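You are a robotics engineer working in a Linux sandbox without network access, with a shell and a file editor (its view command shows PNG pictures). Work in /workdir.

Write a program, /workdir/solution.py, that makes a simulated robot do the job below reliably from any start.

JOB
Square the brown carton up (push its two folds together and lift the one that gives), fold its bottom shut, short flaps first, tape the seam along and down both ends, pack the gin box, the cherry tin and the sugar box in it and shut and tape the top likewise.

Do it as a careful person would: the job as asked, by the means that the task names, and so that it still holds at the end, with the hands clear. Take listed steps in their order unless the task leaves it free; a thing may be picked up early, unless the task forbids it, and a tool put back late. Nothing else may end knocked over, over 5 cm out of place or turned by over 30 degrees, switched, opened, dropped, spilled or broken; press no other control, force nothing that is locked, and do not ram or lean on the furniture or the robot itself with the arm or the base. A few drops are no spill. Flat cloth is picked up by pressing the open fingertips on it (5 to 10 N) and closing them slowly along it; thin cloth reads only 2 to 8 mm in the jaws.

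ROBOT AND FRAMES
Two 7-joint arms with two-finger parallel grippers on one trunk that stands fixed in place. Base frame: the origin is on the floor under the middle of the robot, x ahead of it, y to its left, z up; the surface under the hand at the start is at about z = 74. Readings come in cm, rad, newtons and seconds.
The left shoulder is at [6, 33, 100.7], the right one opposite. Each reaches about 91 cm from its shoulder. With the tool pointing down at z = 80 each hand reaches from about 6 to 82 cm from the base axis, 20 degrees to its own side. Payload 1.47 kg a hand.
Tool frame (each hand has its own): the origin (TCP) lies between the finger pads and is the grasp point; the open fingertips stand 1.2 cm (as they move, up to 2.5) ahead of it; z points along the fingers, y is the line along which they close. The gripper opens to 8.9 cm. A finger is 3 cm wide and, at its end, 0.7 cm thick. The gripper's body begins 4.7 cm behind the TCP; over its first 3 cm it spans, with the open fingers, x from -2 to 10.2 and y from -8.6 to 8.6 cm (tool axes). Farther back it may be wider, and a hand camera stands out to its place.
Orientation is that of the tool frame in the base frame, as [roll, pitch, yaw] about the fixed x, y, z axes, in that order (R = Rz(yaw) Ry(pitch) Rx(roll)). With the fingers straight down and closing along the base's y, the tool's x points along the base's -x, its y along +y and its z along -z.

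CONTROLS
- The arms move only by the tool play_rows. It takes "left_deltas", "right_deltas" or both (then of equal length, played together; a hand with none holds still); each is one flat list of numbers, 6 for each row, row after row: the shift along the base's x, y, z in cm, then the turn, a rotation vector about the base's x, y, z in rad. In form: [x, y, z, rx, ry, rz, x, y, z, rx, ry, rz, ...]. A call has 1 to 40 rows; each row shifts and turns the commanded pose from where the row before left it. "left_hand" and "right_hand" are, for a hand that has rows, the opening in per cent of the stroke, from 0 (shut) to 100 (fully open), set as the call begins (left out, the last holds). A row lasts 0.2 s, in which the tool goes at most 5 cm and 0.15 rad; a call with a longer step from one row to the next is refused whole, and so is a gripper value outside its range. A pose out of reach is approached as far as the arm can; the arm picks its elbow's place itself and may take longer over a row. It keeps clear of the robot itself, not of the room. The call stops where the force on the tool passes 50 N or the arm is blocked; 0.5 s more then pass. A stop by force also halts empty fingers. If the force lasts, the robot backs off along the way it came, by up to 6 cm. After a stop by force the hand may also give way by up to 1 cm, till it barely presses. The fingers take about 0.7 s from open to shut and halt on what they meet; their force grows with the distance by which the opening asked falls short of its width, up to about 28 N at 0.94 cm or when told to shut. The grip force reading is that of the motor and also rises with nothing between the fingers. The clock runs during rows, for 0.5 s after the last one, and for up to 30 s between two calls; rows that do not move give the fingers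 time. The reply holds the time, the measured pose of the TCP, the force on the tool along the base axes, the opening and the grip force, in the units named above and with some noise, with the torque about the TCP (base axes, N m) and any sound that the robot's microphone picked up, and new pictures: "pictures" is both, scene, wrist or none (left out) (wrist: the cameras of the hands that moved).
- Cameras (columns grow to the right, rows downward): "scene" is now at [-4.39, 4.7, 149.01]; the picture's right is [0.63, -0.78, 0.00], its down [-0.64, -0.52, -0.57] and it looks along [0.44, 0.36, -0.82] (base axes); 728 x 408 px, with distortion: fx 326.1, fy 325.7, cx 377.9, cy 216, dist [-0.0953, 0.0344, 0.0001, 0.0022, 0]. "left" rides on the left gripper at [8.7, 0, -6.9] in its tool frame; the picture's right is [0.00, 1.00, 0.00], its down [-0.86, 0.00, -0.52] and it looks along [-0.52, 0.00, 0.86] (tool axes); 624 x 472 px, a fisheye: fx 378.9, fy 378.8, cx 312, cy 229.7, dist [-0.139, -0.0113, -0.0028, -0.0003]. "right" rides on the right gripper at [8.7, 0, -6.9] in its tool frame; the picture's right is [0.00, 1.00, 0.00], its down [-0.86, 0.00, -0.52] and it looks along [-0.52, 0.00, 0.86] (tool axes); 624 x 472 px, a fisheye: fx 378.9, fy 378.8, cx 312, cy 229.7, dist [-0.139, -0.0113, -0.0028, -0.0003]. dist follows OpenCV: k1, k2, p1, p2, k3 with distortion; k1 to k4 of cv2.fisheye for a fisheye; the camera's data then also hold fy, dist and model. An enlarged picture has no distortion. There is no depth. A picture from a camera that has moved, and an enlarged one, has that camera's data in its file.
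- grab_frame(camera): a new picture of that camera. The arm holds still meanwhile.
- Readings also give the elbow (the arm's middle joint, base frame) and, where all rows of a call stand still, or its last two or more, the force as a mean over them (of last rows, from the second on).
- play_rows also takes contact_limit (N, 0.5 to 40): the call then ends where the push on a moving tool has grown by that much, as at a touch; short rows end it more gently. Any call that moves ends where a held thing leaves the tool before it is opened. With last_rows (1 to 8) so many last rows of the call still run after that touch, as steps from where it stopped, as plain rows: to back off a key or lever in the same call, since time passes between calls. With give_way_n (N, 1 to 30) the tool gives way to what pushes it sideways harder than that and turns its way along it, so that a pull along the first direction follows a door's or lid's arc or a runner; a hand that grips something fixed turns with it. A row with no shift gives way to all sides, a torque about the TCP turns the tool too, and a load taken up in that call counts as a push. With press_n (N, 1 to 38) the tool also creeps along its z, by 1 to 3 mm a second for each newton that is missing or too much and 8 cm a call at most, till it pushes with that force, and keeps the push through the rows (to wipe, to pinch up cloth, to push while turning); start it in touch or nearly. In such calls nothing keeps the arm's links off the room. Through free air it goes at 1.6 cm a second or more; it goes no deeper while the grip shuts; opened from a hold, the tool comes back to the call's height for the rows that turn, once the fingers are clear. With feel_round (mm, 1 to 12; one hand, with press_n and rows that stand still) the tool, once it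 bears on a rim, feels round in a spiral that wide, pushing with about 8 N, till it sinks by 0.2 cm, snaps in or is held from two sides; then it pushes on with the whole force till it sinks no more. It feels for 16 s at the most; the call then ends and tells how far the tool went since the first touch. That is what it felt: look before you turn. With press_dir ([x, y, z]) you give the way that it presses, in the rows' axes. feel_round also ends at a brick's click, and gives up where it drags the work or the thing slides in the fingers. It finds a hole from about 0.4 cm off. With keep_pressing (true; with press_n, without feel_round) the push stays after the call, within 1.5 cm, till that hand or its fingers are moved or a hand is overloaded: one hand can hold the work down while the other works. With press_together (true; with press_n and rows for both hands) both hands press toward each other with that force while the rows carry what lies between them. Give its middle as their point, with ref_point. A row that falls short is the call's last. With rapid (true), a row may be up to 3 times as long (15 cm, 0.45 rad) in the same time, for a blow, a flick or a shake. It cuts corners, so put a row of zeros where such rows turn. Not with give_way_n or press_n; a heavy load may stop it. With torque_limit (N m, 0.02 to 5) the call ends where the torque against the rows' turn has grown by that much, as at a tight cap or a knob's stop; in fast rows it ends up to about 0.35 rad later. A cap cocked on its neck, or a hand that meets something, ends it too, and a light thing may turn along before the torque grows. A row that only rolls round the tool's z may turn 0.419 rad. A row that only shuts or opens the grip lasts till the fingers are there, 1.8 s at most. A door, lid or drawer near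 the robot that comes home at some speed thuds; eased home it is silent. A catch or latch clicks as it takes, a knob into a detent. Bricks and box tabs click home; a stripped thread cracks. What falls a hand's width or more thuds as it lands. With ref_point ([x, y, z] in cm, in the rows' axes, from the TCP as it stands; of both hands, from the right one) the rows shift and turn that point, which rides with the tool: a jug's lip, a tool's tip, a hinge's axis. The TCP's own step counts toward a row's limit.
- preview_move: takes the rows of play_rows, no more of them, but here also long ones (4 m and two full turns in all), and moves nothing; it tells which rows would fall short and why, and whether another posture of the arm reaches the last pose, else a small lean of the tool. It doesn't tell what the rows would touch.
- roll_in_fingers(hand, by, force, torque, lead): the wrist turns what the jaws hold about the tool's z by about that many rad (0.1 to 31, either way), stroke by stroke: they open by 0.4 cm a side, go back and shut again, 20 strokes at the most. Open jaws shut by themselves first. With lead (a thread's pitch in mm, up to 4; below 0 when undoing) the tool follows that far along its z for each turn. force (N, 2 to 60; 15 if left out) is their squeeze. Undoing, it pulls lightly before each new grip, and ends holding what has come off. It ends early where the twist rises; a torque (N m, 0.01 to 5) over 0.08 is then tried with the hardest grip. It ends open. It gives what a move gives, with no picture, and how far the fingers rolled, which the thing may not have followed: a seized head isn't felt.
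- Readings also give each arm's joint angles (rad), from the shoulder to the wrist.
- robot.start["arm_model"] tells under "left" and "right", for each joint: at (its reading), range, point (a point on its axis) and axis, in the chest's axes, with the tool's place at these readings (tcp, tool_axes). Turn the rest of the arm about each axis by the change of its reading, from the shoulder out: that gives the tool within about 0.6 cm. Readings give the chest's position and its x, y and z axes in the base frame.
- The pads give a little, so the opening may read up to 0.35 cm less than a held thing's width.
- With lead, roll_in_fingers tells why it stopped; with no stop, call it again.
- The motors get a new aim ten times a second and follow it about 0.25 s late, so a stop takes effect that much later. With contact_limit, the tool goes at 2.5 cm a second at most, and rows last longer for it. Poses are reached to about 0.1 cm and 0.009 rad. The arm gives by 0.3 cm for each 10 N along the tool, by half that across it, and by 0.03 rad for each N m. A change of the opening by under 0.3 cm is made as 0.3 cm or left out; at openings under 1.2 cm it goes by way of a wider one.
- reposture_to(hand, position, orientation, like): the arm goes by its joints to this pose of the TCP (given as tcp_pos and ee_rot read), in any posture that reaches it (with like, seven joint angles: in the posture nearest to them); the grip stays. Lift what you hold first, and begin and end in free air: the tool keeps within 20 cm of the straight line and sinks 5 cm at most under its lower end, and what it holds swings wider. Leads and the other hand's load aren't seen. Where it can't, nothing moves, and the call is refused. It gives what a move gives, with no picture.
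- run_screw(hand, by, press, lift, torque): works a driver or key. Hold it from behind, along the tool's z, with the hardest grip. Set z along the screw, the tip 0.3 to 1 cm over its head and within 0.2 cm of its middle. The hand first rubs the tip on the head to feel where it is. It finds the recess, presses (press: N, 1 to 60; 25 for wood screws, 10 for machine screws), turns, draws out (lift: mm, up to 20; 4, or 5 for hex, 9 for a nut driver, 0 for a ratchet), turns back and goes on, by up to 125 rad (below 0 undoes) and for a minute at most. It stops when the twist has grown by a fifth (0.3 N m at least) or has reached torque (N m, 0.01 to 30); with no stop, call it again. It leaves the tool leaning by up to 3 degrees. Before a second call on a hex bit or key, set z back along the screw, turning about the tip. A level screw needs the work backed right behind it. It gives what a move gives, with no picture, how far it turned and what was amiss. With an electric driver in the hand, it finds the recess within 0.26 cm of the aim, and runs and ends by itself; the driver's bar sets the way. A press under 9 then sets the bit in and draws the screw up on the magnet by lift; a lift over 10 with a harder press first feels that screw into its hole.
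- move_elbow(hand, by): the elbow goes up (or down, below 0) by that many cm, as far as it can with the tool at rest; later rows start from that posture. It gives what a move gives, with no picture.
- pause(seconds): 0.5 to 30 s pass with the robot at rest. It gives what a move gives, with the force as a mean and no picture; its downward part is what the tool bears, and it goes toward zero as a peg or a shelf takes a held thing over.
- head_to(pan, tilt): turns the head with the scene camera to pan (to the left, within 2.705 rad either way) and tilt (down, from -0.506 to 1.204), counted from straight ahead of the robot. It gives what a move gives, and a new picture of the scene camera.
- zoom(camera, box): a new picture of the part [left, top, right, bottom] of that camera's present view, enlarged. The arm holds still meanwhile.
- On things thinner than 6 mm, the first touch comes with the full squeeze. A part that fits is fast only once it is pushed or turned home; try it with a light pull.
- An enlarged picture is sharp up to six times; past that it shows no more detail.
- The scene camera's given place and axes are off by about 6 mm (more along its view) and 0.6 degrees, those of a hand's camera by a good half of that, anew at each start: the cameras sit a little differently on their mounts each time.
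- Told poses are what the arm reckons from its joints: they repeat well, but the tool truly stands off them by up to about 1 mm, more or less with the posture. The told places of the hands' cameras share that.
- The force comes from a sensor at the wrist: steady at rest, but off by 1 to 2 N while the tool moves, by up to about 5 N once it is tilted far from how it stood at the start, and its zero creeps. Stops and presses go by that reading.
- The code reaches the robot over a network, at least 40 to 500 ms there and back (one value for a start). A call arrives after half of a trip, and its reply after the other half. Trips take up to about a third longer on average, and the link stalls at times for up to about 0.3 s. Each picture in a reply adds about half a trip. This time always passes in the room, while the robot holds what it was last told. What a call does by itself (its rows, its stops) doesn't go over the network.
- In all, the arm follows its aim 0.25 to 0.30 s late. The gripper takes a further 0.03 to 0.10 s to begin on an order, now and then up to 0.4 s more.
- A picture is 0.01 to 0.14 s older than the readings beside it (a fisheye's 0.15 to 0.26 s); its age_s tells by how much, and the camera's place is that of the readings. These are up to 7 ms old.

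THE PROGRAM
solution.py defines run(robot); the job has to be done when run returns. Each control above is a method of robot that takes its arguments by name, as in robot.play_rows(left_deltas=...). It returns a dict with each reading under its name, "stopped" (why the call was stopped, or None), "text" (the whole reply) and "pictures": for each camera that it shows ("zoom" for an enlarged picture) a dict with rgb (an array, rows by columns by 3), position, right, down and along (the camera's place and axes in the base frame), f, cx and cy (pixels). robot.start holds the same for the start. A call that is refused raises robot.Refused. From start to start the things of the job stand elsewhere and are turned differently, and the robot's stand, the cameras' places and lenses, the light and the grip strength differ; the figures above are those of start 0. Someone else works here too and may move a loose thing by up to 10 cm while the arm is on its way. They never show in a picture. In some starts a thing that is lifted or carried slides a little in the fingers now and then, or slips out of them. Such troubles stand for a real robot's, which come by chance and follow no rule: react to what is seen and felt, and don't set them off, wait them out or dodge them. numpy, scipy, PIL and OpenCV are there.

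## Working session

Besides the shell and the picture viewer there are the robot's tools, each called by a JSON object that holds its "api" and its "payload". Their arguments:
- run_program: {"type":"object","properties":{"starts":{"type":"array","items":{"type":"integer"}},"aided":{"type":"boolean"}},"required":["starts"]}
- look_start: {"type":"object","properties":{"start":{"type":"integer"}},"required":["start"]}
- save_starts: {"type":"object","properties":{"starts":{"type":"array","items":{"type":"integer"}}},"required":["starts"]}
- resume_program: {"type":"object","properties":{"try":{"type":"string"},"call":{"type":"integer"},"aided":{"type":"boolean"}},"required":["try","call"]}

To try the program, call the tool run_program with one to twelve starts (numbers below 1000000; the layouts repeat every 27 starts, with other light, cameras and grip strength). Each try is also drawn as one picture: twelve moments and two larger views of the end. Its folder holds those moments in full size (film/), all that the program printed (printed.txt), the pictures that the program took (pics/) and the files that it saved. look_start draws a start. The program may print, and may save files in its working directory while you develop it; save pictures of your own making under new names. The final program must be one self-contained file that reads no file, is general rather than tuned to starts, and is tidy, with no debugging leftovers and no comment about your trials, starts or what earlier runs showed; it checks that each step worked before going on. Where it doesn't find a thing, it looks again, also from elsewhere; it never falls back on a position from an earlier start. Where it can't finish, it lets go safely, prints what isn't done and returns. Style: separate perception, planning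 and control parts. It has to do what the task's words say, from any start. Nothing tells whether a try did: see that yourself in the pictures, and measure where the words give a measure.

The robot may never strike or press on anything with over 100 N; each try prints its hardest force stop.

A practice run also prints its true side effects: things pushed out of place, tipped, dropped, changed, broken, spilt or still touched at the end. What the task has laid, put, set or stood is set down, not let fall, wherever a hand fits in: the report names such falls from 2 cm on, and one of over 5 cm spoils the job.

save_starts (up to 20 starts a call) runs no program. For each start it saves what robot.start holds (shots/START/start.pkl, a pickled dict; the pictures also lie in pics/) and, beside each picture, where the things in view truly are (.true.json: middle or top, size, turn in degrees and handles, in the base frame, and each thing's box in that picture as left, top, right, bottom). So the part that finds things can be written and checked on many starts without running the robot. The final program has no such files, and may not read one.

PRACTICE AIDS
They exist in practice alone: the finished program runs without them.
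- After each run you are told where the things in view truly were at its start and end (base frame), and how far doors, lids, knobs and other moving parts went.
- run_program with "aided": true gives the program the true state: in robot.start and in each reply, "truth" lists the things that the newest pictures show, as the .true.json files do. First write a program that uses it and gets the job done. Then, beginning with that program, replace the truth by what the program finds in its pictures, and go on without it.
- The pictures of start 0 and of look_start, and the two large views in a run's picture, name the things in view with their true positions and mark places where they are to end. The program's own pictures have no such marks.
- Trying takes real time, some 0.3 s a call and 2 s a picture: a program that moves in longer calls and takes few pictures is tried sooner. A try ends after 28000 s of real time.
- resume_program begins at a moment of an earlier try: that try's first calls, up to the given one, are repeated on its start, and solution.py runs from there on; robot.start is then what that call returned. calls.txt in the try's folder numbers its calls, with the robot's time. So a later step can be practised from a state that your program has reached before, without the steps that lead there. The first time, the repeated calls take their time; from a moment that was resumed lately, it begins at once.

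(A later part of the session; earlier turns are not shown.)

```bash
cd /workdir; cat src/p0_base.py; cat src/p3_plan.py
```

```text
"""Make up a flat carton, tape its bottom, pack three goods in it, and tape its top.

Parts: geometry, perception (pictures to poses), planning (poses and arm postures),
control (moves and touches) and the job's steps. Lengths in cm, forces in N, base frame.
"""
import re
from contextlib import suppress
from dataclasses import dataclass
from functools import partial
from itertools import cycle

import cv2
import numpy as np
from scipy import ndimage, optimize
from scipy.spatial.transform import Rotation

# ================================================================ geometry

X, Y, Z = np.eye(3)
HANDS = ('left', 'right')
TABLE = 74.0


class Trouble(Exception):
    """A step cannot be carried out, or did not work."""


def unit(v):
    v = np.asarray(v, float)
    return v / np.linalg.norm(v)


def cos(degrees):
    return np.cos(np.radians(degrees))


def sin(degrees):
    return np.sin(np.radians(degrees))


def turn(axis, degrees):
    return Rotation.from_rotvec(unit(axis) * np.radians(degrees)).as_matrix()


def rotvec(matrix):
    return Rotation.from_matrix(matrix).as_rotvec()


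def heading(degrees):
    return np.array([cos(degrees), sin(degrees), 0.0])


def bearing(v):
    return float(np.degrees(np.arctan2(v[1], v[0])))


def wrap(degrees, period=360.0):
    return (degrees + period / 2) % period - period / 2


def at_height(p, z):
    return np.array([p[0], p[1], z])


def frame(z, x):
    """Tool axes with the fingers along z and the camera's side toward x."""
    z = unit(z)
    x = unit(np.asarray(x, float) - z * np.dot(x, z))
    return np.column_stack([x, np.cross(z, x), z])


def shifted(pose, by):
    return pose[0] + by, pose[1]


def backed(pose, by):
    """The pose drawn back along its fingers."""
    return shifted(pose, -pose[1][:, 2] * by)


def between(a, b, share):
    spin = Rotation.from_rotvec(rotvec(b[1] @ a[1].T) * share).as_matrix()
    return a[0] + (b[0] - a[0]) * share, spin @ a[1]


def gap(a, b):
    """Distance (cm) and angle (rad) between two poses."""
    return np.linalg.norm(b[0] - a[0]), np.linalg.norm(rotvec(b[1] @ a[1].T))


# ================================================================ planning: poses of the hands
# A plan is a dict of stages, in their order; a stage gives each hand that moves in it a list of poses.

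STROKE = 8.9
SIDES = {'left': 1, 'right': -1}
PARK = {'left': (np.array([23.0, 32.0, 116.0]), frame(-Z, heading(-15))),
        'right': (np.array([23.0, -33.0, 116.0]), frame(-Z, heading(15)))}
STOPS = {hand: [PARK[hand], shifted(PARK[hand], X * 14 - Y * 14 * side), shifted(PARK[hand], X * 24 - Y * 8 * side)]
         for hand, side in SIDES.items()}


def ways_of(plan):
    return {hand: [pose for stage in plan.values() for pose in stage.get(hand, ())]
            for hand in HANDS if any(hand in stage for stage in plan.values())}


def both(pose, values):
    """A stage in which each hand goes through pose(hand, value)."""
    return {hand: [pose(hand, value) for value in values] for hand in HANDS}


def ahead(width):
    """How far the fingertips stand ahead of the TCP."""
    return np.sqrt(30.25 - (width / 2 - 0.87) ** 2) - 3


def hand_points(pose, width):
    """Corners of the fingers, knuckles, body and camera."""
    knuckle = [np.interp(width, (0, 3.5, 6.3, 8.9), v) for v in ((5.1, 6.7, 7.8, 8.6), (-4, -4.7, -5.6, -6.8))]
    parts = [block((4.6, 10.2, 0), (0, 0, -4.7)), block((7.4, 8.4, 0), (0, 0, -15.5)),
             block((2.3, 3.4, 3.7), (-4.65, 0, -10.15)), block((3.3, 3.6, 3.2), (8.95, 0, -8.1))]
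    for side in (1, -1):
        parts += [block((breadth, 1.3, 3), (0, side * (width / 2 + 0.65), ahead(width) - 2.4)) for breadth in (1, 3)]
        parts += [block((3, 0.6, 0), (0, side * (width / 2 + 0.3), ahead(width))),
                  block((1.4, 0, 0), (0, side * knuckle[0], knuckle[1]))]
    return pose[0] + np.vstack(parts) @ pose[1].T


def pointing(spot, hand, lean, pitch):
    """Where the fingers point: down, pitched forward, with the hand leaning out to its own side."""
    return (spot.along * sin(pitch) - Z * cos(pitch)) * cos(lean) - spot.across * SIDES[hand] * sin(lean)


def outward(spot, hand, lean, pitch):
    return frame(pointing(spot, hand, lean, pitch), spot.across * SIDES[hand])


def touch(point, tool, width=0.0, x=0.0, y=0.0):
    """The pose that has the fingertips' place (x, y) at the point."""
    return point - tool @ (x, y, ahead(width)), tool


def stand(point, tool, width=0.0, y=0.0):
    """The pose that has the fingertips' lower edge at the point's height."""
    return touch(point + Z * 1.5 * abs(tool[2, 0]), tool, width, y=y)


def raised(pose, rise, top):
    """The pose raised by up to rise, toward having the fingers at the height top, and drawn in if it is far out."""
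    by = np.clip(top - hand_points(pose, 4)[:, 2].min(), 0, rise)
    return shifted(pose, (Z - X * np.interp(pose[0][0], (48, 58), (0, 0.4))) * by)


@dataclass
class Swing:
    """A move by the joints, from the start pose to the end pose in the posture; margin is the room that it leaves."""
    margin: float
    start: tuple
    end: tuple
    posture: np.ndarray


def plan_swing(arm, pose, now, way, room, obstacles):
    """A swing to the start of the way: straight there if that is clear of the obstacles, else higher up."""
    top, options = TABLE + max(bulk.top for bulk in obstacles) + 6, []
    for rise in (0, 8, 16):
        start, end = raised(pose, rise, top), raised(way[0], rise, top)
        on_rise, q = arm.follow(now[None], [pose, start], room)
        on_way, on_swing, posture = arm.best_posture([end] + way, room, q[0], obstacles)
        lost = max(0.0, min(arm.margin(now[None], room)[0], 1) - on_rise[0]) if rise else 0.0
        options.append(Swing(min(on_way + 1, on_swing - lost), start, end, posture))
        if options[-1].margin > min(2.0, on_way):
            break
    return max(options, key=lambda swing: swing.margin)


def plan_route(arm, pose, now, way, room, obstacles, stops):
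    """One swing to the start of the way or, if that leaves more room, two by way of one of the stops."""
    route = [plan_swing(arm, pose, now, way, room, obstacles)]
    for stop in stops:
        least = min(swing.margin for swing in route)
        if least > 1:
            break
        out = plan_swing(arm, pose, now, [stop], room, obstacles)
        back = plan_swing(arm, stop, out.posture, way, room, obstacles)
        if min(out.margin, back.margin) > least + 0.7:
            route = [out, back]
    return route


def lifted(pose, top):
    """The pose raised till the fingers are at the height top: straight up, unless it is near the end of its reach."""
    rise = max(0.0, top - hand_points(pose, 4)[:, 2].min())
    return shifted(pose, (Z - X * np.interp(pose[0][0], (68, 76), (0, 0.7))) * rise)


def relieved(pose, force):
    """The pose moved a little away from what pushes on it from the side."""
    push = at_height(force, 0)
    return shifted(pose, unit(push) * 2 if np.linalg.norm(push) > 5 else 0)


def look_pose(points, room, bearing_of_camera, obstacles):
    x, y, _ = np.mean(points, 0)
    height = max(29, 10 + max(bulk.top for bulk in obstacles))
    return np.array([np.clip(x, 35, 55), min(y, room.left - 16), TABLE + height]), frame(-Z, heading(bearing_of_camera))


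def plan_slide(spot, target, pitch):
    """Both hands press on the flat carton and slide it to the target."""
    def pose(hand, at, height):
        return stand(at.world((-2, 14 * SIDES[hand], height)), frame(pointing(at, hand, 8, pitch), at.along))
    return dict(over=both(lambda hand, _: pose(hand, spot, 14), [0]),
                near=both(lambda hand, _: pose(hand, spot, 5), [0]),
                down=both(lambda hand, _: pose(hand, spot, 1.4), [0]),
                slide=both(lambda hand, share: pose(hand, spot.toward(target, share), 1.0), (0.25, 0.5, 0.75, 1)),
                up=both(lambda hand, _: pose(hand, target, 14), [0]))


def plan_square(shape, spot, pitch, sink=0.0):
    """The hands push the folds together and the right one lifts its fold. It then bears down on that fold, by sink,
    so that the carton cannot slide, and bends the walls on to their stop, from where they spring back to square."""
    first = shape.angle

    def left(angle, inward, height=0.0):
        lean = max(10, angle - 54)
        tool = frame(pointing(spot, 'left', lean, 0), spot.along)
        fold = spot.world((0, FOLD - pushed(first, angle) - inward, 0.05 + 1.2 * sin(lean) + height))
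        return touch(fold, tool, y=0.6)

    def right(angle, inward, height=0.0):
        lean, radius = np.interp(angle, (50, 80), (1, -12)), WALL - sink
        tool = frame(pointing(spot, 'right', lean, 0), spot.along) @ turn(Y, pitch * min(angle / 100, 1))
        hinge = WALL - FOLD - pushed(first, angle)
        fold = spot.world((0, hinge - radius * cos(angle) + inward, 0.7 + radius * sin(angle) + height))
        return touch(fold + tool[:, 2] * 0.85, tool, y=-0.6)

    def open_by(height):
        return dict(left=[left(first, -1.2, height + 14 * sin(first) * (height > 5))],
                    right=[right(first, -1.2, height)])

    def squeeze(angles):
        return dict(left=[left(a, squeezed(a)) for a in angles],
                    right=[right(a, squeezed(a), min(40 - a, 0) / 100) for a in angles])

    return dict(over=open_by(13), near=open_by(4.5), down=open_by(0), push=squeeze([first]),
                lift=squeeze([a for a in (6, 12, 20, 30, 40, 50, 60, 70) if a > first] + [80]),
                leave=dict(left=[left(80, -2, 1), left(80, -5, 16)]),
                bend=dict(right=[right(a, 0, -0.4) for a in (85, 90, 100, 110, 120, 128, 136)]),
                back=dict(right=[right(a, -1, 1.2 + sink) for a in (125, 112, 100, 90)] + [right(80, -4, 7 + sink)]))


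def squeezed(angle):
    """How far each hand aims past its fold."""
    return np.interp(angle, (12, 30, 40, 50, 80), (1.6, 0.8, 0.8, 0.65, 0.15))


def pushed(first, angle):
    """How far the left hand pushes the carton toward the right one while the walls rise from first to the angle."""
    return 11 * (cos(first) - cos(min(angle, 80)))


def squared_spot(shape, spot):
    return Spot(*spot.world((0, FOLD + 1 - pushed(shape.angle, 80) - 12, 0))[:2], spot.yaw)


def plan_tip(shape, spot, target, pitch, angle):
    """Both hands clamp the carton from the sides, tip it forward by the angle and set it down at the target."""
    def pose(hand, share, gap_to_wall, lift=0.0):
        at = spot.toward(target, share)
        points = (shape.points - Z * shape.height) @ turn(Y, angle * share).T
        point = at.world((0, SIDES[hand] * (shape.half[1] + SKIN + gap_to_wall), lift - points[:, 2].min()))
        return touch(point, outward(at, hand, 24, pitch - angle * share), CLAMP, x=-1.5)
    return dict(over=both(lambda hand, _: pose(hand, 0, 4, 12), [0]),
                down=both(lambda hand, _: pose(hand, 0, 1.5), [0]),
                clamp=both(lambda hand, _: pose(hand, 0, -0.6), [0]),
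                turn=both(lambda hand, share: pose(hand, share, -0.6, 1.5 if angle else 0.3), np.linspace(0, 1, 10)),
                lower=both(lambda hand, _: pose(hand, 1, -0.6, 0.05), [0]),
                release=both(lambda hand, _: pose(hand, 1, 1.0, 0.05), [0]),
                up=both(lambda hand, _: pose(hand, 1, 5, 7), [0]))


CLAMP = 5.0


def on_flap(shape, spot, hand, angle, radius, lift):
    """A point of the flap on the hand's side, with the flap bent inward by the angle; lift is out of its outer face."""
    out = spot.across * SIDES[hand]
    hinge = shape.middle(spot) + out * shape.half[1] + Z * (SHORT_HINGE if shape.half[1] == LONG else LONG_HINGE)
    return hinge + (Z * cos(angle) - out * sin(angle)) * radius + (Z * sin(angle) + out * cos(angle)) * lift


def flap_stages(pose, angles, back):
    """The hands bend their flaps through the angles, let them spring back along their arc and leave."""
    return dict(over=both(lambda hand, a: shifted(pose(hand, a), Z * 5), angles[:1]), down=both(pose, angles[:1]),
                bend=both(pose, angles[1:]), back=both(pose, back),
                up=both(lambda hand, a: shifted(pose(hand, a), Z * 6), back[-1:]))


def plan_short_flaps(shape, spot, pitch, deepest):
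    def pose(hand, angle):
        point = on_flap(shape, spot, hand, angle, 6, 0.2) - spot.along * pitch / 10
        return touch(point, outward(spot, hand, 8.5, pitch), x=-1.1)
    return flap_stages(pose, (-25, 0, 20, 40, 60, 75, 90, deepest - 10, deepest), (deepest - 12, 85, 65))


def plan_long_flaps(shape, spot, pitch):
    def pose(hand, angle):
        tool = outward(spot, hand, 28, pitch)
        if angle < 62:
            return touch(on_flap(shape, spot, hand, angle, 7, SKIN), tool, x=-1.45)
        return touch(on_flap(shape, spot, hand, angle, 4.1, SKIN), tool, x=1.45)
    return flap_stages(pose, (-18, 0, 15, 30, 45, 61.9, 75, 90, 98), (80, 61.9, 45, 30))


def plan_pin(shape, spot):
    """The open left hand spans the gap between the short flaps and holds both down."""
    def stage(*heights):
        return dict(left=[touch(shape.middle(spot) + spot.across * 3.5 + Z * (SHORT_HINGE + height),
                                outward(spot, 'left', 12, 0), STROKE, x=1.45) for height in heights])
    return dict(over=stage(12), near=stage(3), down=stage(-0.6), up=stage(12))


def plan_long_flap(shape, spot, hand, pitch, sink=0.0):
    """One hand takes a long flap round by its edge. It bears down on it, by sink, so that the carton cannot slide."""
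    def pose(angle, height=0.0):
        tool = outward(spot, hand, np.interp(angle, (0, 62), (10, 28)), pitch)
        radius, place = (FLAP, 0) if angle < 62 else (6.5, 1.45)
        point = on_flap(shape, spot, hand, angle, radius, SKIN) - spot.along * 7
        return touch(point + Z * (height - sink * np.interp(angle, (15, 60), (1, 0))), tool, x=place)
    return dict(over={hand: [pose(0, 4)]}, down={hand: [pose(0, 0.2)]},
                bend={hand: [pose(angle) for angle in (10, 20, 30, 40, 50, 60, 75, 91)]},
                back={hand: [pose(75), pose(60, 0.3), pose(45, 0.8)]}, up={hand: [pose(45, 6)]})


def plan_turn(shape, spot, target, pitch):
    """The right hand pinches the flap that is to end on the right and turns the carton to the target."""
    def pose(share, lift):
        at = spot.toward(target, share)
        tool = frame(pointing(at, 'right', 0, pitch), at.along)
        return touch(on_flap(shape, at, 'right', 0, FLAP - 2.4, 0) + Z * lift, tool)
    return dict(over=dict(right=[pose(0, 6)]), down=dict(right=[pose(0, 0)]),
                turn=dict(right=[pose(share, 0.5) for share in np.linspace(0, 1, 9)] + [pose(1, 0)]),
                up=dict(right=[pose(1, 6)]))


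def plan_hold(shape, spot, pitch):
    """The left hand holds both long flaps down at the near end; later, the carton beside the seam."""
    def seam(height, width):
        tool = frame(pointing(spot, 'left', 0, pitch), spot.along)
        return stand(spot.world((-9.7, 0, shape.top + height)), tool, width)

    def side(height):
        tool = frame(pointing(spot, 'left', 27, pitch / 2), spot.along)
        return stand(spot.world((-1, 6.2, shape.top + height)), tool, y=-0.6)
    return dict(over=dict(left=[seam(9, 6)]), down=dict(left=[seam(5.5, 6), seam(2, 6)]), shut=dict(left=[seam(0, 4)]),
                lift=dict(left=[seam(3, 4)]), aside=dict(left=[side(3), side(0.6)]), up=dict(left=[side(8)]))


GRASP, GRASP_AXES = np.array([4.4, 0, -0.2]), frame((1, 0, -1), (1, 0, 1))    # the hand, from the gun's handle
GUN_LOAD = Load([((centre - GRASP) @ GRASP_AXES, radius)
                 for centre, radius in (((13, 2.6, 0), 5.5), ((22, -2.5, 0), 3.5))], Z @ GRASP_AXES)
ROLLER, ROLLER_RADIUS = np.array([23.6, -3.3, -0.25]), 1.1    # once the gun has settled in the fingers


def gun_axes(spot, lean):
    """The gun nose down over the seam, with its handle leaning toward the robot."""
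    nose = spot.along * sin(lean) - Z * cos(lean)
    return np.column_stack([nose, np.cross(nose, spot.across), -spot.across])


def gun_give(axes):
    """How far the roller gives way (cm) for each newton on it."""
    return axes @ np.diag([0.03, 0.22, 0.22]) @ axes.T


def gun_pose(roller, axes):
    """The hand's pose that has the roller at its place; a leaning gun sags under its own weight."""
    sag = -0.7 * axes[2, 1] * axes[:, 1]
    return roller - sag + axes @ (GRASP - ROLLER), axes @ GRASP_AXES


@dataclass
class Mark:
    """A place on the roller's way: the card's point and normal, the gun's axes and how hard it presses."""
    point: np.ndarray
    normal: np.ndarray
    axes: np.ndarray
    force: float

    def hovering(self, off, by=np.zeros(3)):
        return gun_pose(self.point + self.normal * (ROLLER_RADIUS + off) + by, self.axes)

    def pressing(self, error):
        return self.hovering(0, error - gun_give(self.axes) @ self.normal * self.force)


def seam_track(shape, spot):
    """The roller's way up the far wall, along the seam and down the near wall, where the gun tilts to cut."""
    end = LONG + SKIN
    tail = 4.8    # the roller has to stop short of the wall's middle

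    def mark(along, depth, slope, lean, force):
        return Mark(spot.world((along, 0, shape.top - depth)), spot.along * cos(slope) + Z * sin(slope),
                    gun_axes(spot, lean), force)
    return dict(far_wall=[mark(end, depth, 0, 7, force) for depth, force in ((tail, 5.5), (3, 5.1), (0.9, 4.7))],
                far_edge=[mark(end - 0.15, 0.3, 30, 8, 4.7), mark(end - 0.25, 0.15, 60, 10, 5)],
                start=[mark(end - 0.6, 0, 90, 12, 6), mark(9.5, 0, 90, 12, 8), mark(6.5, 0, 90, 12, 8)],
                seam=[mark(3, 0, 90, 20, 6), mark(-2, 0, 90, 32, 5.5), mark(-7, 0, 90, 44, 5.5),
                      mark(1 - end, 0, 90, 50, 5.5)],
                near_edge=[mark(0.6 - end, 0, 105, 50, 5), mark(-0.15 - end, 0.6, 110, 50, 4.5),
                           mark(-0.1 - end, 0.75, 135, 50, 4.5), mark(-0.6 - end, 0.4, 180, 50, 0),
                           mark(-0.3 - end, 1.2, 180, 50, 0)],
                near_wall=[mark(-end, depth, 180, 50, 5) for depth in (1.2, 2.4, 3.7, tail)],
                cut=[mark(-end, tail - 0.2, 180, lean, 3.2) for lean in (45, 42, 39, 36, 33)]
                + [mark(-end, 4.4, 180, lean, 4.3) for lean in (42, 37, 32, 28)])


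def plan_gun(gun, room):
    """The right hand takes the tape gun up, coming down well behind its roll; or lays it down."""
    def stage(*heights, behind=0.0):
        axes = np.column_stack([gun.along, gun.across, Z]) @ GRASP_AXES
        return dict(right=[(gun.world(GRASP + (-behind, 0, 2.9 + height)), axes) for height in heights])
    high = shifted(stage(22)['right'][0], X * min(0, room.back - 20 - gun.world(GRASP)[0]))
    return dict(over=dict(right=[high] + stage(10)['right']), near=stage(6, behind=0.9),
                behind=stage(1.2, behind=0.9), down=stage(0.7), up=dict(right=stage(3, 10)['right'] + [high]))


def gun_layout(home, room, yaw=0):
    """A place near the tape gun's own that leaves the hand room behind it."""
    return Spot(min(home.x + 4, 58, room.back - 29), home.y + 1 - 12 * sin(yaw), yaw)


def plan_handle(stance, gun, side, pitch, camera):
    """The right hand takes hold of the tape gun close behind its head, or lets go of it: from its right side (1)
    or its wrong side (-1), pitched toward its nose, with the camera turned from the nose by so many degrees."""
    axes = turn(Z, gun.yaw) @ stance.axes @ np.diag([1, side, side])
    pose = (gun.world(Z * stance.height) + axes @ (np.interp(pitch, (0, 25), (3, 4)), 0, 0.2),
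            axes @ turn(Y, -pitch) @ frame(-Z, heading(camera)))
    stages = dict(over=[shifted(backed(pose, 10), Z * 8), backed(pose, 10)], down=[pose],
                  up=[(at_height(pose[0], TABLE + 29), pose[1])])
    return {name: dict(right=way) for name, way in stages.items()}


def plan_shove(gun, way, lean, pitch):
    """The right hand presses on the tape gun's head, however high that is, and slides it along the way."""
    tool = frame(pointing(Spot(0, 0, 0), 'right', lean, pitch), -Y)

    def pose(share, height):
        return stand(gun.world((ROLL[0], 0, height)) + way * share, tool)
    stages = dict(over=[shifted(pose(0, 22), X * min(0, 55 - gun.x))], near=[pose(0, 14)], down=[pose(0, 4)],
                  slide=[pose(share, 5.5) for share in (0.2, 0.4, 0.6, 0.8, 1)])
    return {name: dict(right=poses) for name, poses in stages.items()}


def shove_way(stance, gun, home):
    """A way toward the free side of the tape gun's own place; one that topples it, if it stands on its side."""
    way = home.world((ROLL[0], 4, 0)) - gun.world((ROLL[0], 0, 0))
    if stance is ON_SIDE:
        return gun.across * np.copysign(9, way @ gun.across)
    return unit(way) * np.clip(np.linalg.norm(way), 4, 9)


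def loose_load(stance, gun, pose):
    """The tape gun in the hand that has taken hold of it at the pose."""
    centres = [gun.world(Z * stance.height + stance.axes[:, 0] * along) for along in (13, 21)]
    return Load([((centre - pose[0]) @ pose[1], radius) for centre, radius in zip(centres, (7, 5))], -Z)


def plan_tape(shape, spot):
    """The right hand carries the tape gun over the carton, from beside it and back to there."""
    track = seam_track(shape, spot)
    first, last, aside = track['far_wall'][0], track['cut'][2], spot.across * -15
    beside = first.point - first.normal * 3 + aside + Z * 12
    main_marks = track['start'][0], *track['seam'][::3], track['near_wall'][-1], last
    stages = dict(slanted=[gun_pose(beside, track['near_wall'][0].axes)], upright=[gun_pose(beside, first.axes)],
                  above=[first.hovering(2, Z * 8)], enter=[first.hovering(1.5, Z * 4), first.hovering(1.0)],
                  tape=[mark.hovering(0) for mark in main_marks],
                  leave=[last.hovering(2.5), last.hovering(2.5, Z * 11), last.hovering(-10, aside + Z * 12)])
    return {name: dict(right=way) for name, way in stages.items()}


def hand_at_gun(gun):
    return Bulk(Spot(*gun.world((-3, 0, 0))[:2], gun.yaw), (12, 6.5), 30)


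def tape_targets(room, things):
    """Places for taping, the likeliest first: far from the robot the seam has to point at the right shoulder's side."""
    obstacles = bulks(things) + [hand_at_gun(things[GUN])]
    x = max(room.front + 11.5, min(50, room.back - 20))
    y, yaw = np.interp(x, (42, 54, 62), (10, 4, -4)), (51 - x) * 1.2
    targets = [Spot(x, y + dy, yaw + swing) for dy in (0, -3, 3, -6, 6, 9, 12) for swing in (0, -8, 8)]
    return [t for t in targets if clearance(t.world(footprint(LONG, SHORT)), obstacles) > 3] or targets


def footprint(along, across):
    return np.array([(x, y, 0.5) for x in np.linspace(-along, along, 14) for y in np.linspace(-across, across, 21)])


def flat_target(spot, room, obstacles):
    """Where the flat carton has to lie for the hands to have room at its folds."""
    rim = footprint(13.1, FOLD)
    origin = Spot(0, 0, 0)
    down = plan_square(FLAT, origin, 0)['down']
    hands = origin.local(np.vstack([hand_points(down['left'][0], 0), hand_points(down['right'][0], 0)]))
    room_now = min(clearance(spot.world(rim), obstacles), 1.0)
    best_x = max(room.front + 8, min(48, room.back - 18))

    def worth(target):
        way = min(clearance(spot.toward(target, share).world(rim), obstacles) for share in (0.25, 0.5, 0.75, 1))
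        return (min(clearance(target.world(hands), obstacles), 2) + 5 * min(way - room_now, 0)
                - 0.1 * max(abs(target.x - best_x) - 3, 0) - 0.03 * max(abs(target.yaw) - 8, 0)
                - 0.01 * target.distance(spot) - 0.2 * (target is not spot))

    return max([spot] + [Spot(x, spot.y + dy, spot.yaw * share) for x in np.linspace(spot.x, best_x, 4)
                         for dy in range(-8, 9) for share in (1, 0.6, 0.3, 0)], key=worth)


# How each good is held: how far off its middle, and how far the hand leans toward its camera.
HOLDS = {'gin box': (-1.4, 0), 'cherry tin': (0, 22), 'sugar box': (1.5, 0)}
# Their places on the carton's floor (along, across, bearing of the camera), in the order of packing.
# The hand fits between the carton's walls only aslant, which sets this pattern.
SLOTS = {'gin box': (-0.9, 0.7, 228), 'cherry tin': (-7.75, 2.25, -36), 'sugar box': (6.6, -2.6, 135)}
MIRRORS = (-1, 1), (-1, -1), (1, 1), (1, -1)    # the ways round in which it can lie
# The openings that each thing may read in the fingers (a good also on its side), and how far down it may reach.
GRIPS = {GUN: (1.9, 2.5), **{name: (height - 0.5, width + 0.5) for name, (_, width, height) in GOODS.items()}}
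REACHES = {None: 3, GUN: 20, **dict.fromkeys(GOODS, 5)}
FLOOR, CARRY = 0.72, 23.5    # heights over the table: the carton's floor, and the foot of a good on its way in


def hold_pose(name, spot, height=0.0):
    """The left hand round a good, with its camera toward the spot's x."""
    offset, lean = HOLDS[name]
    tool = frame(-Z * cos(lean) - spot.along * sin(lean), spot.along)
    return touch(spot.world((offset, 0, 1.6 + sin(lean) + height)) + tool[:, 2] * 0.7, tool, GOODS[name][1])


def grasps(name, spot, obstacles, needed):
    """The ways round in which the open hand has the needed room at a good, the handiest first."""
    length, width, _ = GOODS[name]
    yaws = range(-150, 180, 20) if length == width else (spot.yaw, spot.yaw + 180)
    spots = [Spot(spot.x, spot.y, wrap(yaw)) for yaw in sorted(yaws, key=lambda yaw: abs(wrap(yaw + 60)))]
    return [s for s in spots if clearance(hand_points(hold_pose(name, s), width + 1.5), obstacles) > needed]


def plan_pick(name, grasp):
    high = hold_pose(name, Spot(min(grasp.x, 60), grasp.y - 2, grasp.yaw), CARRY)
    return dict(over=dict(left=[high, hold_pose(name, grasp, 9)]), near=dict(left=[hold_pose(name, grasp, 4.2)]),
                down=dict(left=[hold_pose(name, grasp)]), up=dict(left=[hold_pose(name, grasp, 9), high]))


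def slot(name, spot, mirror):
    along, across, camera = SLOTS[name]
    flip = np.array([*mirror, 0])
    return Spot(*spot.world(flip * (along, across, 0))[:2], spot.yaw + bearing(flip * heading(camera)))


def plan_place(name, spot, mirror):
    """A good goes in a little nearer to the middle than its place, and moves over just above the other goods."""
    place = slot(name, spot, mirror)
    entry = Spot(*(place.foot - spot.along * 0.12 * spot.local(place.foot)[0])[:2], place.yaw)

    def stage(*stops):
        return dict(left=[hold_pose(name, at, height) for at, height in stops])
    return dict(over=stage((entry, CARRY)), near=stage((entry, 19.5)),
                down=stage((entry, 7), (place, 5.2), (place, FLOOR - 0.1)), up=stage((place, CARRY)))


def plan_drag(name, spot, target, lean, pitch):
    """The left hand, with its slim side toward the window, presses on a good and slides it to the target."""
    tool = frame(pointing(Spot(0, 0, 0), 'right', lean, pitch), -Y)
    corner = -np.sign(tool[2, :2]) * (1.45, 0.5)

    def pose(share, height):
        return touch(spot.toward(target, share).foot + Z * (GOODS[name][2] + height), tool, x=corner[0], y=corner[1])
    shares = np.linspace(0, 1, 2 + int(spot.distance(target) / 6))[1:]
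    return dict(over=dict(left=[shifted(pose(0, 20), X * min(0, 64 - spot.x) - Y * 3), backed(pose(0, 3), 6)]),
                near=dict(left=[pose(0, 3)]), down=dict(left=[pose(0, 0.4)]),
                slide=dict(left=[pose(share, 0) for share in shares]), up=dict(left=[pose(1, 8), pose(1, 20)]))


def drag_targets(name, spot, room, obstacles):
    """The places in easy reach to which a good can slide in a straight line, the nearest first."""
    length, width, _ = GOODS[name]
    rim = drum(width / 2, 0, Z) if length == width else footprint(length / 2, width / 2)
    needed = min(clearance(spot.world(rim), obstacles) - 0.1, 0.8)
    targets = [Spot(x, y, spot.yaw)
               for x in np.arange(room.front + 6, 75, 2.0) for y in room.left - np.arange(10, 30, 2.0)]
    for target in sorted(targets, key=spot.distance):
        way = np.vstack([spot.toward(target, share).world(rim) for share in np.linspace(0.1, 1, 10)])
        if spot.distance(target) > 3 and clearance(way, obstacles) > needed:
            hand = hand_points(plan_drag(name, spot, target, 14, 16)['slide']['left'][-1], 0)
            if clearance(hand, obstacles) > 0.5:
                yield target


def clear_target(x, y, half, obstacles):
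    """The place nearest to (x, y), along y, where the carton leaves the hands room beside it."""
    targets = [Spot(x, y + dy, 0) for dy in (0, 3, -3, 6, -6, 9, -9)]
    return max(targets, key=lambda target: min(clearance(target.world(footprint(*half)), obstacles), 5))


def folding_target(room, obstacles):
    return clear_target(max(room.front + 9, 46), room.left - 46, (SHORT, LONG), obstacles)


def packing_target(room, obstacles):
    return clear_target(max(room.front + 10, min(46, room.back - 21)), room.left - 42, (LONG, SHORT), obstacles)
```

```bash
cd /workdir; sed -n 316,480p src/p5_job.py
```

```text
            self.confirm(after, target)
        else:
            self.shape, self.spot = after, target
            self.find_carton()

    def stand_up(self):
        self.look_round()
        self.tip(Carton(CROSSWISE, OPEN, OPEN), folding_target(self.room, bulks(self.things)))

    def bend_flaps(self, plan_for, dwell, flaps):
        """Both hands bend a pair of flaps at once."""
        hands = self.hands
        plan = plan_for(self.approach(plan_for, (0, 5, 10)))
        hands.ease(plan['down'], grip=dict(left=0, right=0))
        zero = hands.forces()
        hands.ease(plan['bend'], 25, step=0.9)
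        show(hands, 'bent'); truth(hands)
        if min(hands.force(hand)[2] - zero[hand][2] for hand in HANDS) < 1.5:
            raise Trouble('a flap was missed')
        hands.wait(dwell)
        hands.move(plan['back'], step=1.5)
        hands.move(plan['up'])
        self.shape = self.shape.with_flaps(flaps)

    def fold_short_flaps(self):
        """Bends them well past level, as far as the goods allow, since they spring back."""
        deepest = 112 if self.packed else 130
        self.bend_flaps(lambda pitch: plan_short_flaps(self.shape, self.spot, pitch, deepest), 4, SHORTS_FOLDED)

    def fold_long_flaps(self):
        self.bend_flaps(lambda pitch: plan_long_flaps(self.shape, self.spot, pitch), 0.5, FOLDED)

    def fold_long_flap(self, hand):
        """Folds one long flap of the full carton; under the first, the other hand holds the short flaps down."""
        hands, first = self.hands, hand == 'right'
        self.stand_back()

        def plan_for(pitch):
            plan = plan_long_flap(self.shape, self.spot, hand, pitch)
            return {**plan, 'pin': ways_of(plan_pin(self.shape, self.spot))} if first else plan
        pitch = self.approach(plan_for, (12, 20, 4))
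        pin = plan_pin(self.shape, self.spot)
        if first:
            hands.move(pin['near'], grip=dict(left=STROKE))
            hands.ease(pin['down'], 15)
            show(hands, 'pinned')
        hands.ease(plan_for(pitch)['down'], grip={hand: 0})
        zero = hands.forces()
        plan = plan_long_flap(self.shape, self.spot, hand, pitch, hands.press([hand], -Z, 11, 1.4)[hand] - 0.2)
        hands.ease(plan['bend'], 16, step=0.8)
        show(hands, 'bent'); truth(hands)
        if hands.force(hand)[2] - zero[hand][2] < 1.5:
            raise Trouble('a flap was missed')
        hands.wait(2)
        hands.move(plan['back'], step=1.5)
        hands.move(plan['up'])
        if first:
            hands.move(pin['up'])
        self.shape = self.shape.with_flaps(ONE_LONG_FOLDED if first else FOLDED)

    def turn(self, stance, target):
        """Turns the carton a quarter round by a long flap, into the stance."""
        hands = self.hands
        if self.shape.stance is not stance:
            self.shape = Carton(stance, self.shape.flaps, self.shape.other_flaps)
            self.spot = Spot(self.spot.x, self.spot.y, self.spot.yaw - 90)
        pitch = self.approach(lambda pitch: plan_turn(self.shape, self.spot, target, pitch), (0, 12, 24))
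        plan = plan_turn(self.shape, self.spot, target, pitch)
        hands.grip('right', 4)
        hands.ease(plan['down'])
        if not 0.15 < hands.grip('right', 0) < 0.8:
            raise Trouble('the flap is not between the fingers')
        self.spot = self.spot.toward(target, 0.5)
        hands.move(plan['turn'], step=1.5, turn_step=0.1, carrying=True)
        show(hands, 'turned')
        hands.grip('right', 3)
        hands.move(plan['up'])
        self.spot = target
        self.find_carton()
        if self.spot.distance(target) > 3 or abs(self.spot.yaw - target.yaw) > 10:
            raise Trouble('the carton has not turned with the hand')

    def taping_place(self):
        self.look_round()
        shut = Carton(LENGTHWISE, SHUT, self.shape.other_flaps)

        def plan_for(spot):
            return {**plan_tape(shut, spot), 'hold': ways_of(plan_hold(shut, spot, 18))}
        return self.choose(plan_for, tape_targets(self.room, self.things))

    def turn_for_taping(self):
        self.turn(LENGTHWISE, self.taping_place())

    def turn_for_folding(self):
        self.turn(CROSSWISE, folding_target(self.room, bulks(self.things)))

    # ---- taping

    def gun_seat(self):
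        """How far off its planned place in the hand the tape gun is seen."""
        place, tool = self.hands.pose('right')
        axes = tool @ GRASP_AXES.T
        return hub_offset(self.eyes.wrist('right'), place - axes @ GRASP, axes)

    def clear_of_carton(self, poses, opening=5.5):
        return min(clearance(hand_points(pose, opening), self.obstacles()[1:]) for pose in poses) > 0.5

    def can_take_gun(self):
        """Whether the tape gun lies so that the hand can take it up for work."""
        gun, home = self.things[GUN], self.gun_home
        plan = plan_gun(gun, self.room)
        return (abs(wrap(gun.yaw)) < 45 and gun.y > home.y - 7 and self.clear_of_carton(plan['down']['right'])
                and self.hands.margin(ways_of(plan)) > 0)

    def move_gun(self, stance, after, targets, holds):
        """Sets the tape gun down anew: from its stance into another, at one of the targets, by one of the holds."""
        hands, gun = self.hands, self.things[GUN]
        holds = [hold for hold in holds if self.clear_of_carton(plan_handle(stance, gun, *hold)['down']['right'])]
        if not holds:
            self.gun_misses += 2
            raise Trouble('the tape gun lies too near to the carton')
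        hold = self.choose(lambda hold: plan_handle(stance, gun, *hold), holds)
        target = self.choose(lambda target: plan_handle(after, target, *hold), targets)
        take, lay = plan_handle(stance, gun, *hold), plan_handle(after, target, *hold)
        log('move gun', gun, target, hold)
        taking, laying = ways_of(take)['right'], lay['up']['right'] + ways_of(lay)['right'][::-1][1:]
        self.swing('right', taking + laying if hands.margin(dict(right=taking + laying)) > 0 else taking)
        hands.ease(take['over'], 5, grip=dict(right=5.5), rest=2)
        self.gun_misses += 1
        hands.ease(take['down'], 4, slack=1.0)
        hands.take('right', GUN, loose_load(stance, gun, hands.aim['right']))
        self.gun_misses = 0
        hands.move(take['up'], step=2, carrying=True)
        show(hands, 'lifted'); snap(self)
        self.carry_gun(laying)
        show(hands, 'swung'); snap(self)
        self.set_gun_down(lay['down'], 7.5 if after is ON_EDGE else 5.5)
        snap(self)
        hands.move({'right': lay['over']['right'][::-1]})
        self.things[GUN] = target
        snap(self)

    def shove_gun(self, stance):
        """Slides the tape gun out into the open, where it comes to lie flat; it may be leaning on something."""
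        hands, gun, home = self.hands, self.things[GUN], self.gun_home
        if gun.world((ROLL[0], 0, 0))[1] < home.y - 16:
            raise Trouble('the tape gun lies among other things')
        plan_for = partial(plan_shove, gun, shove_way(stance, gun, home))
        slants = [(lean, pitch) for lean in (8, 25, 40) for pitch in (0, 20, 35)]
        slants = [slant for slant in slants if self.clear_of_carton(plan_for(*slant)['down']['right'], 0)] or slants[6:]
        plan = plan_for(*self.choose(lambda slant: plan_for(*slant), slants))
        log('shove', gun, shove_way(stance, gun, home), slants[0]); snap(self)
        self.swing('right', ways_of(plan)['right'])
        hands.grip('right', 0)
        hands.ease(plan['near'], 4)
        if hands.move(plan['down'], contact_limit=3):
            raise Trouble('the tape gun is not under the fingers')
        with suppress(Trouble):    # it may topple from under the fingers
            hands.drag(plan['slide'], 8)
        show(hands, 'shoved'); snap(self)
        self.withdraw()

    def set_gun_right(self, stance):
        """Lays the tape gun so that the hand can take it up for work. An upturned one is stood on its edge,
        where the hand can change over to its right side."""
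```

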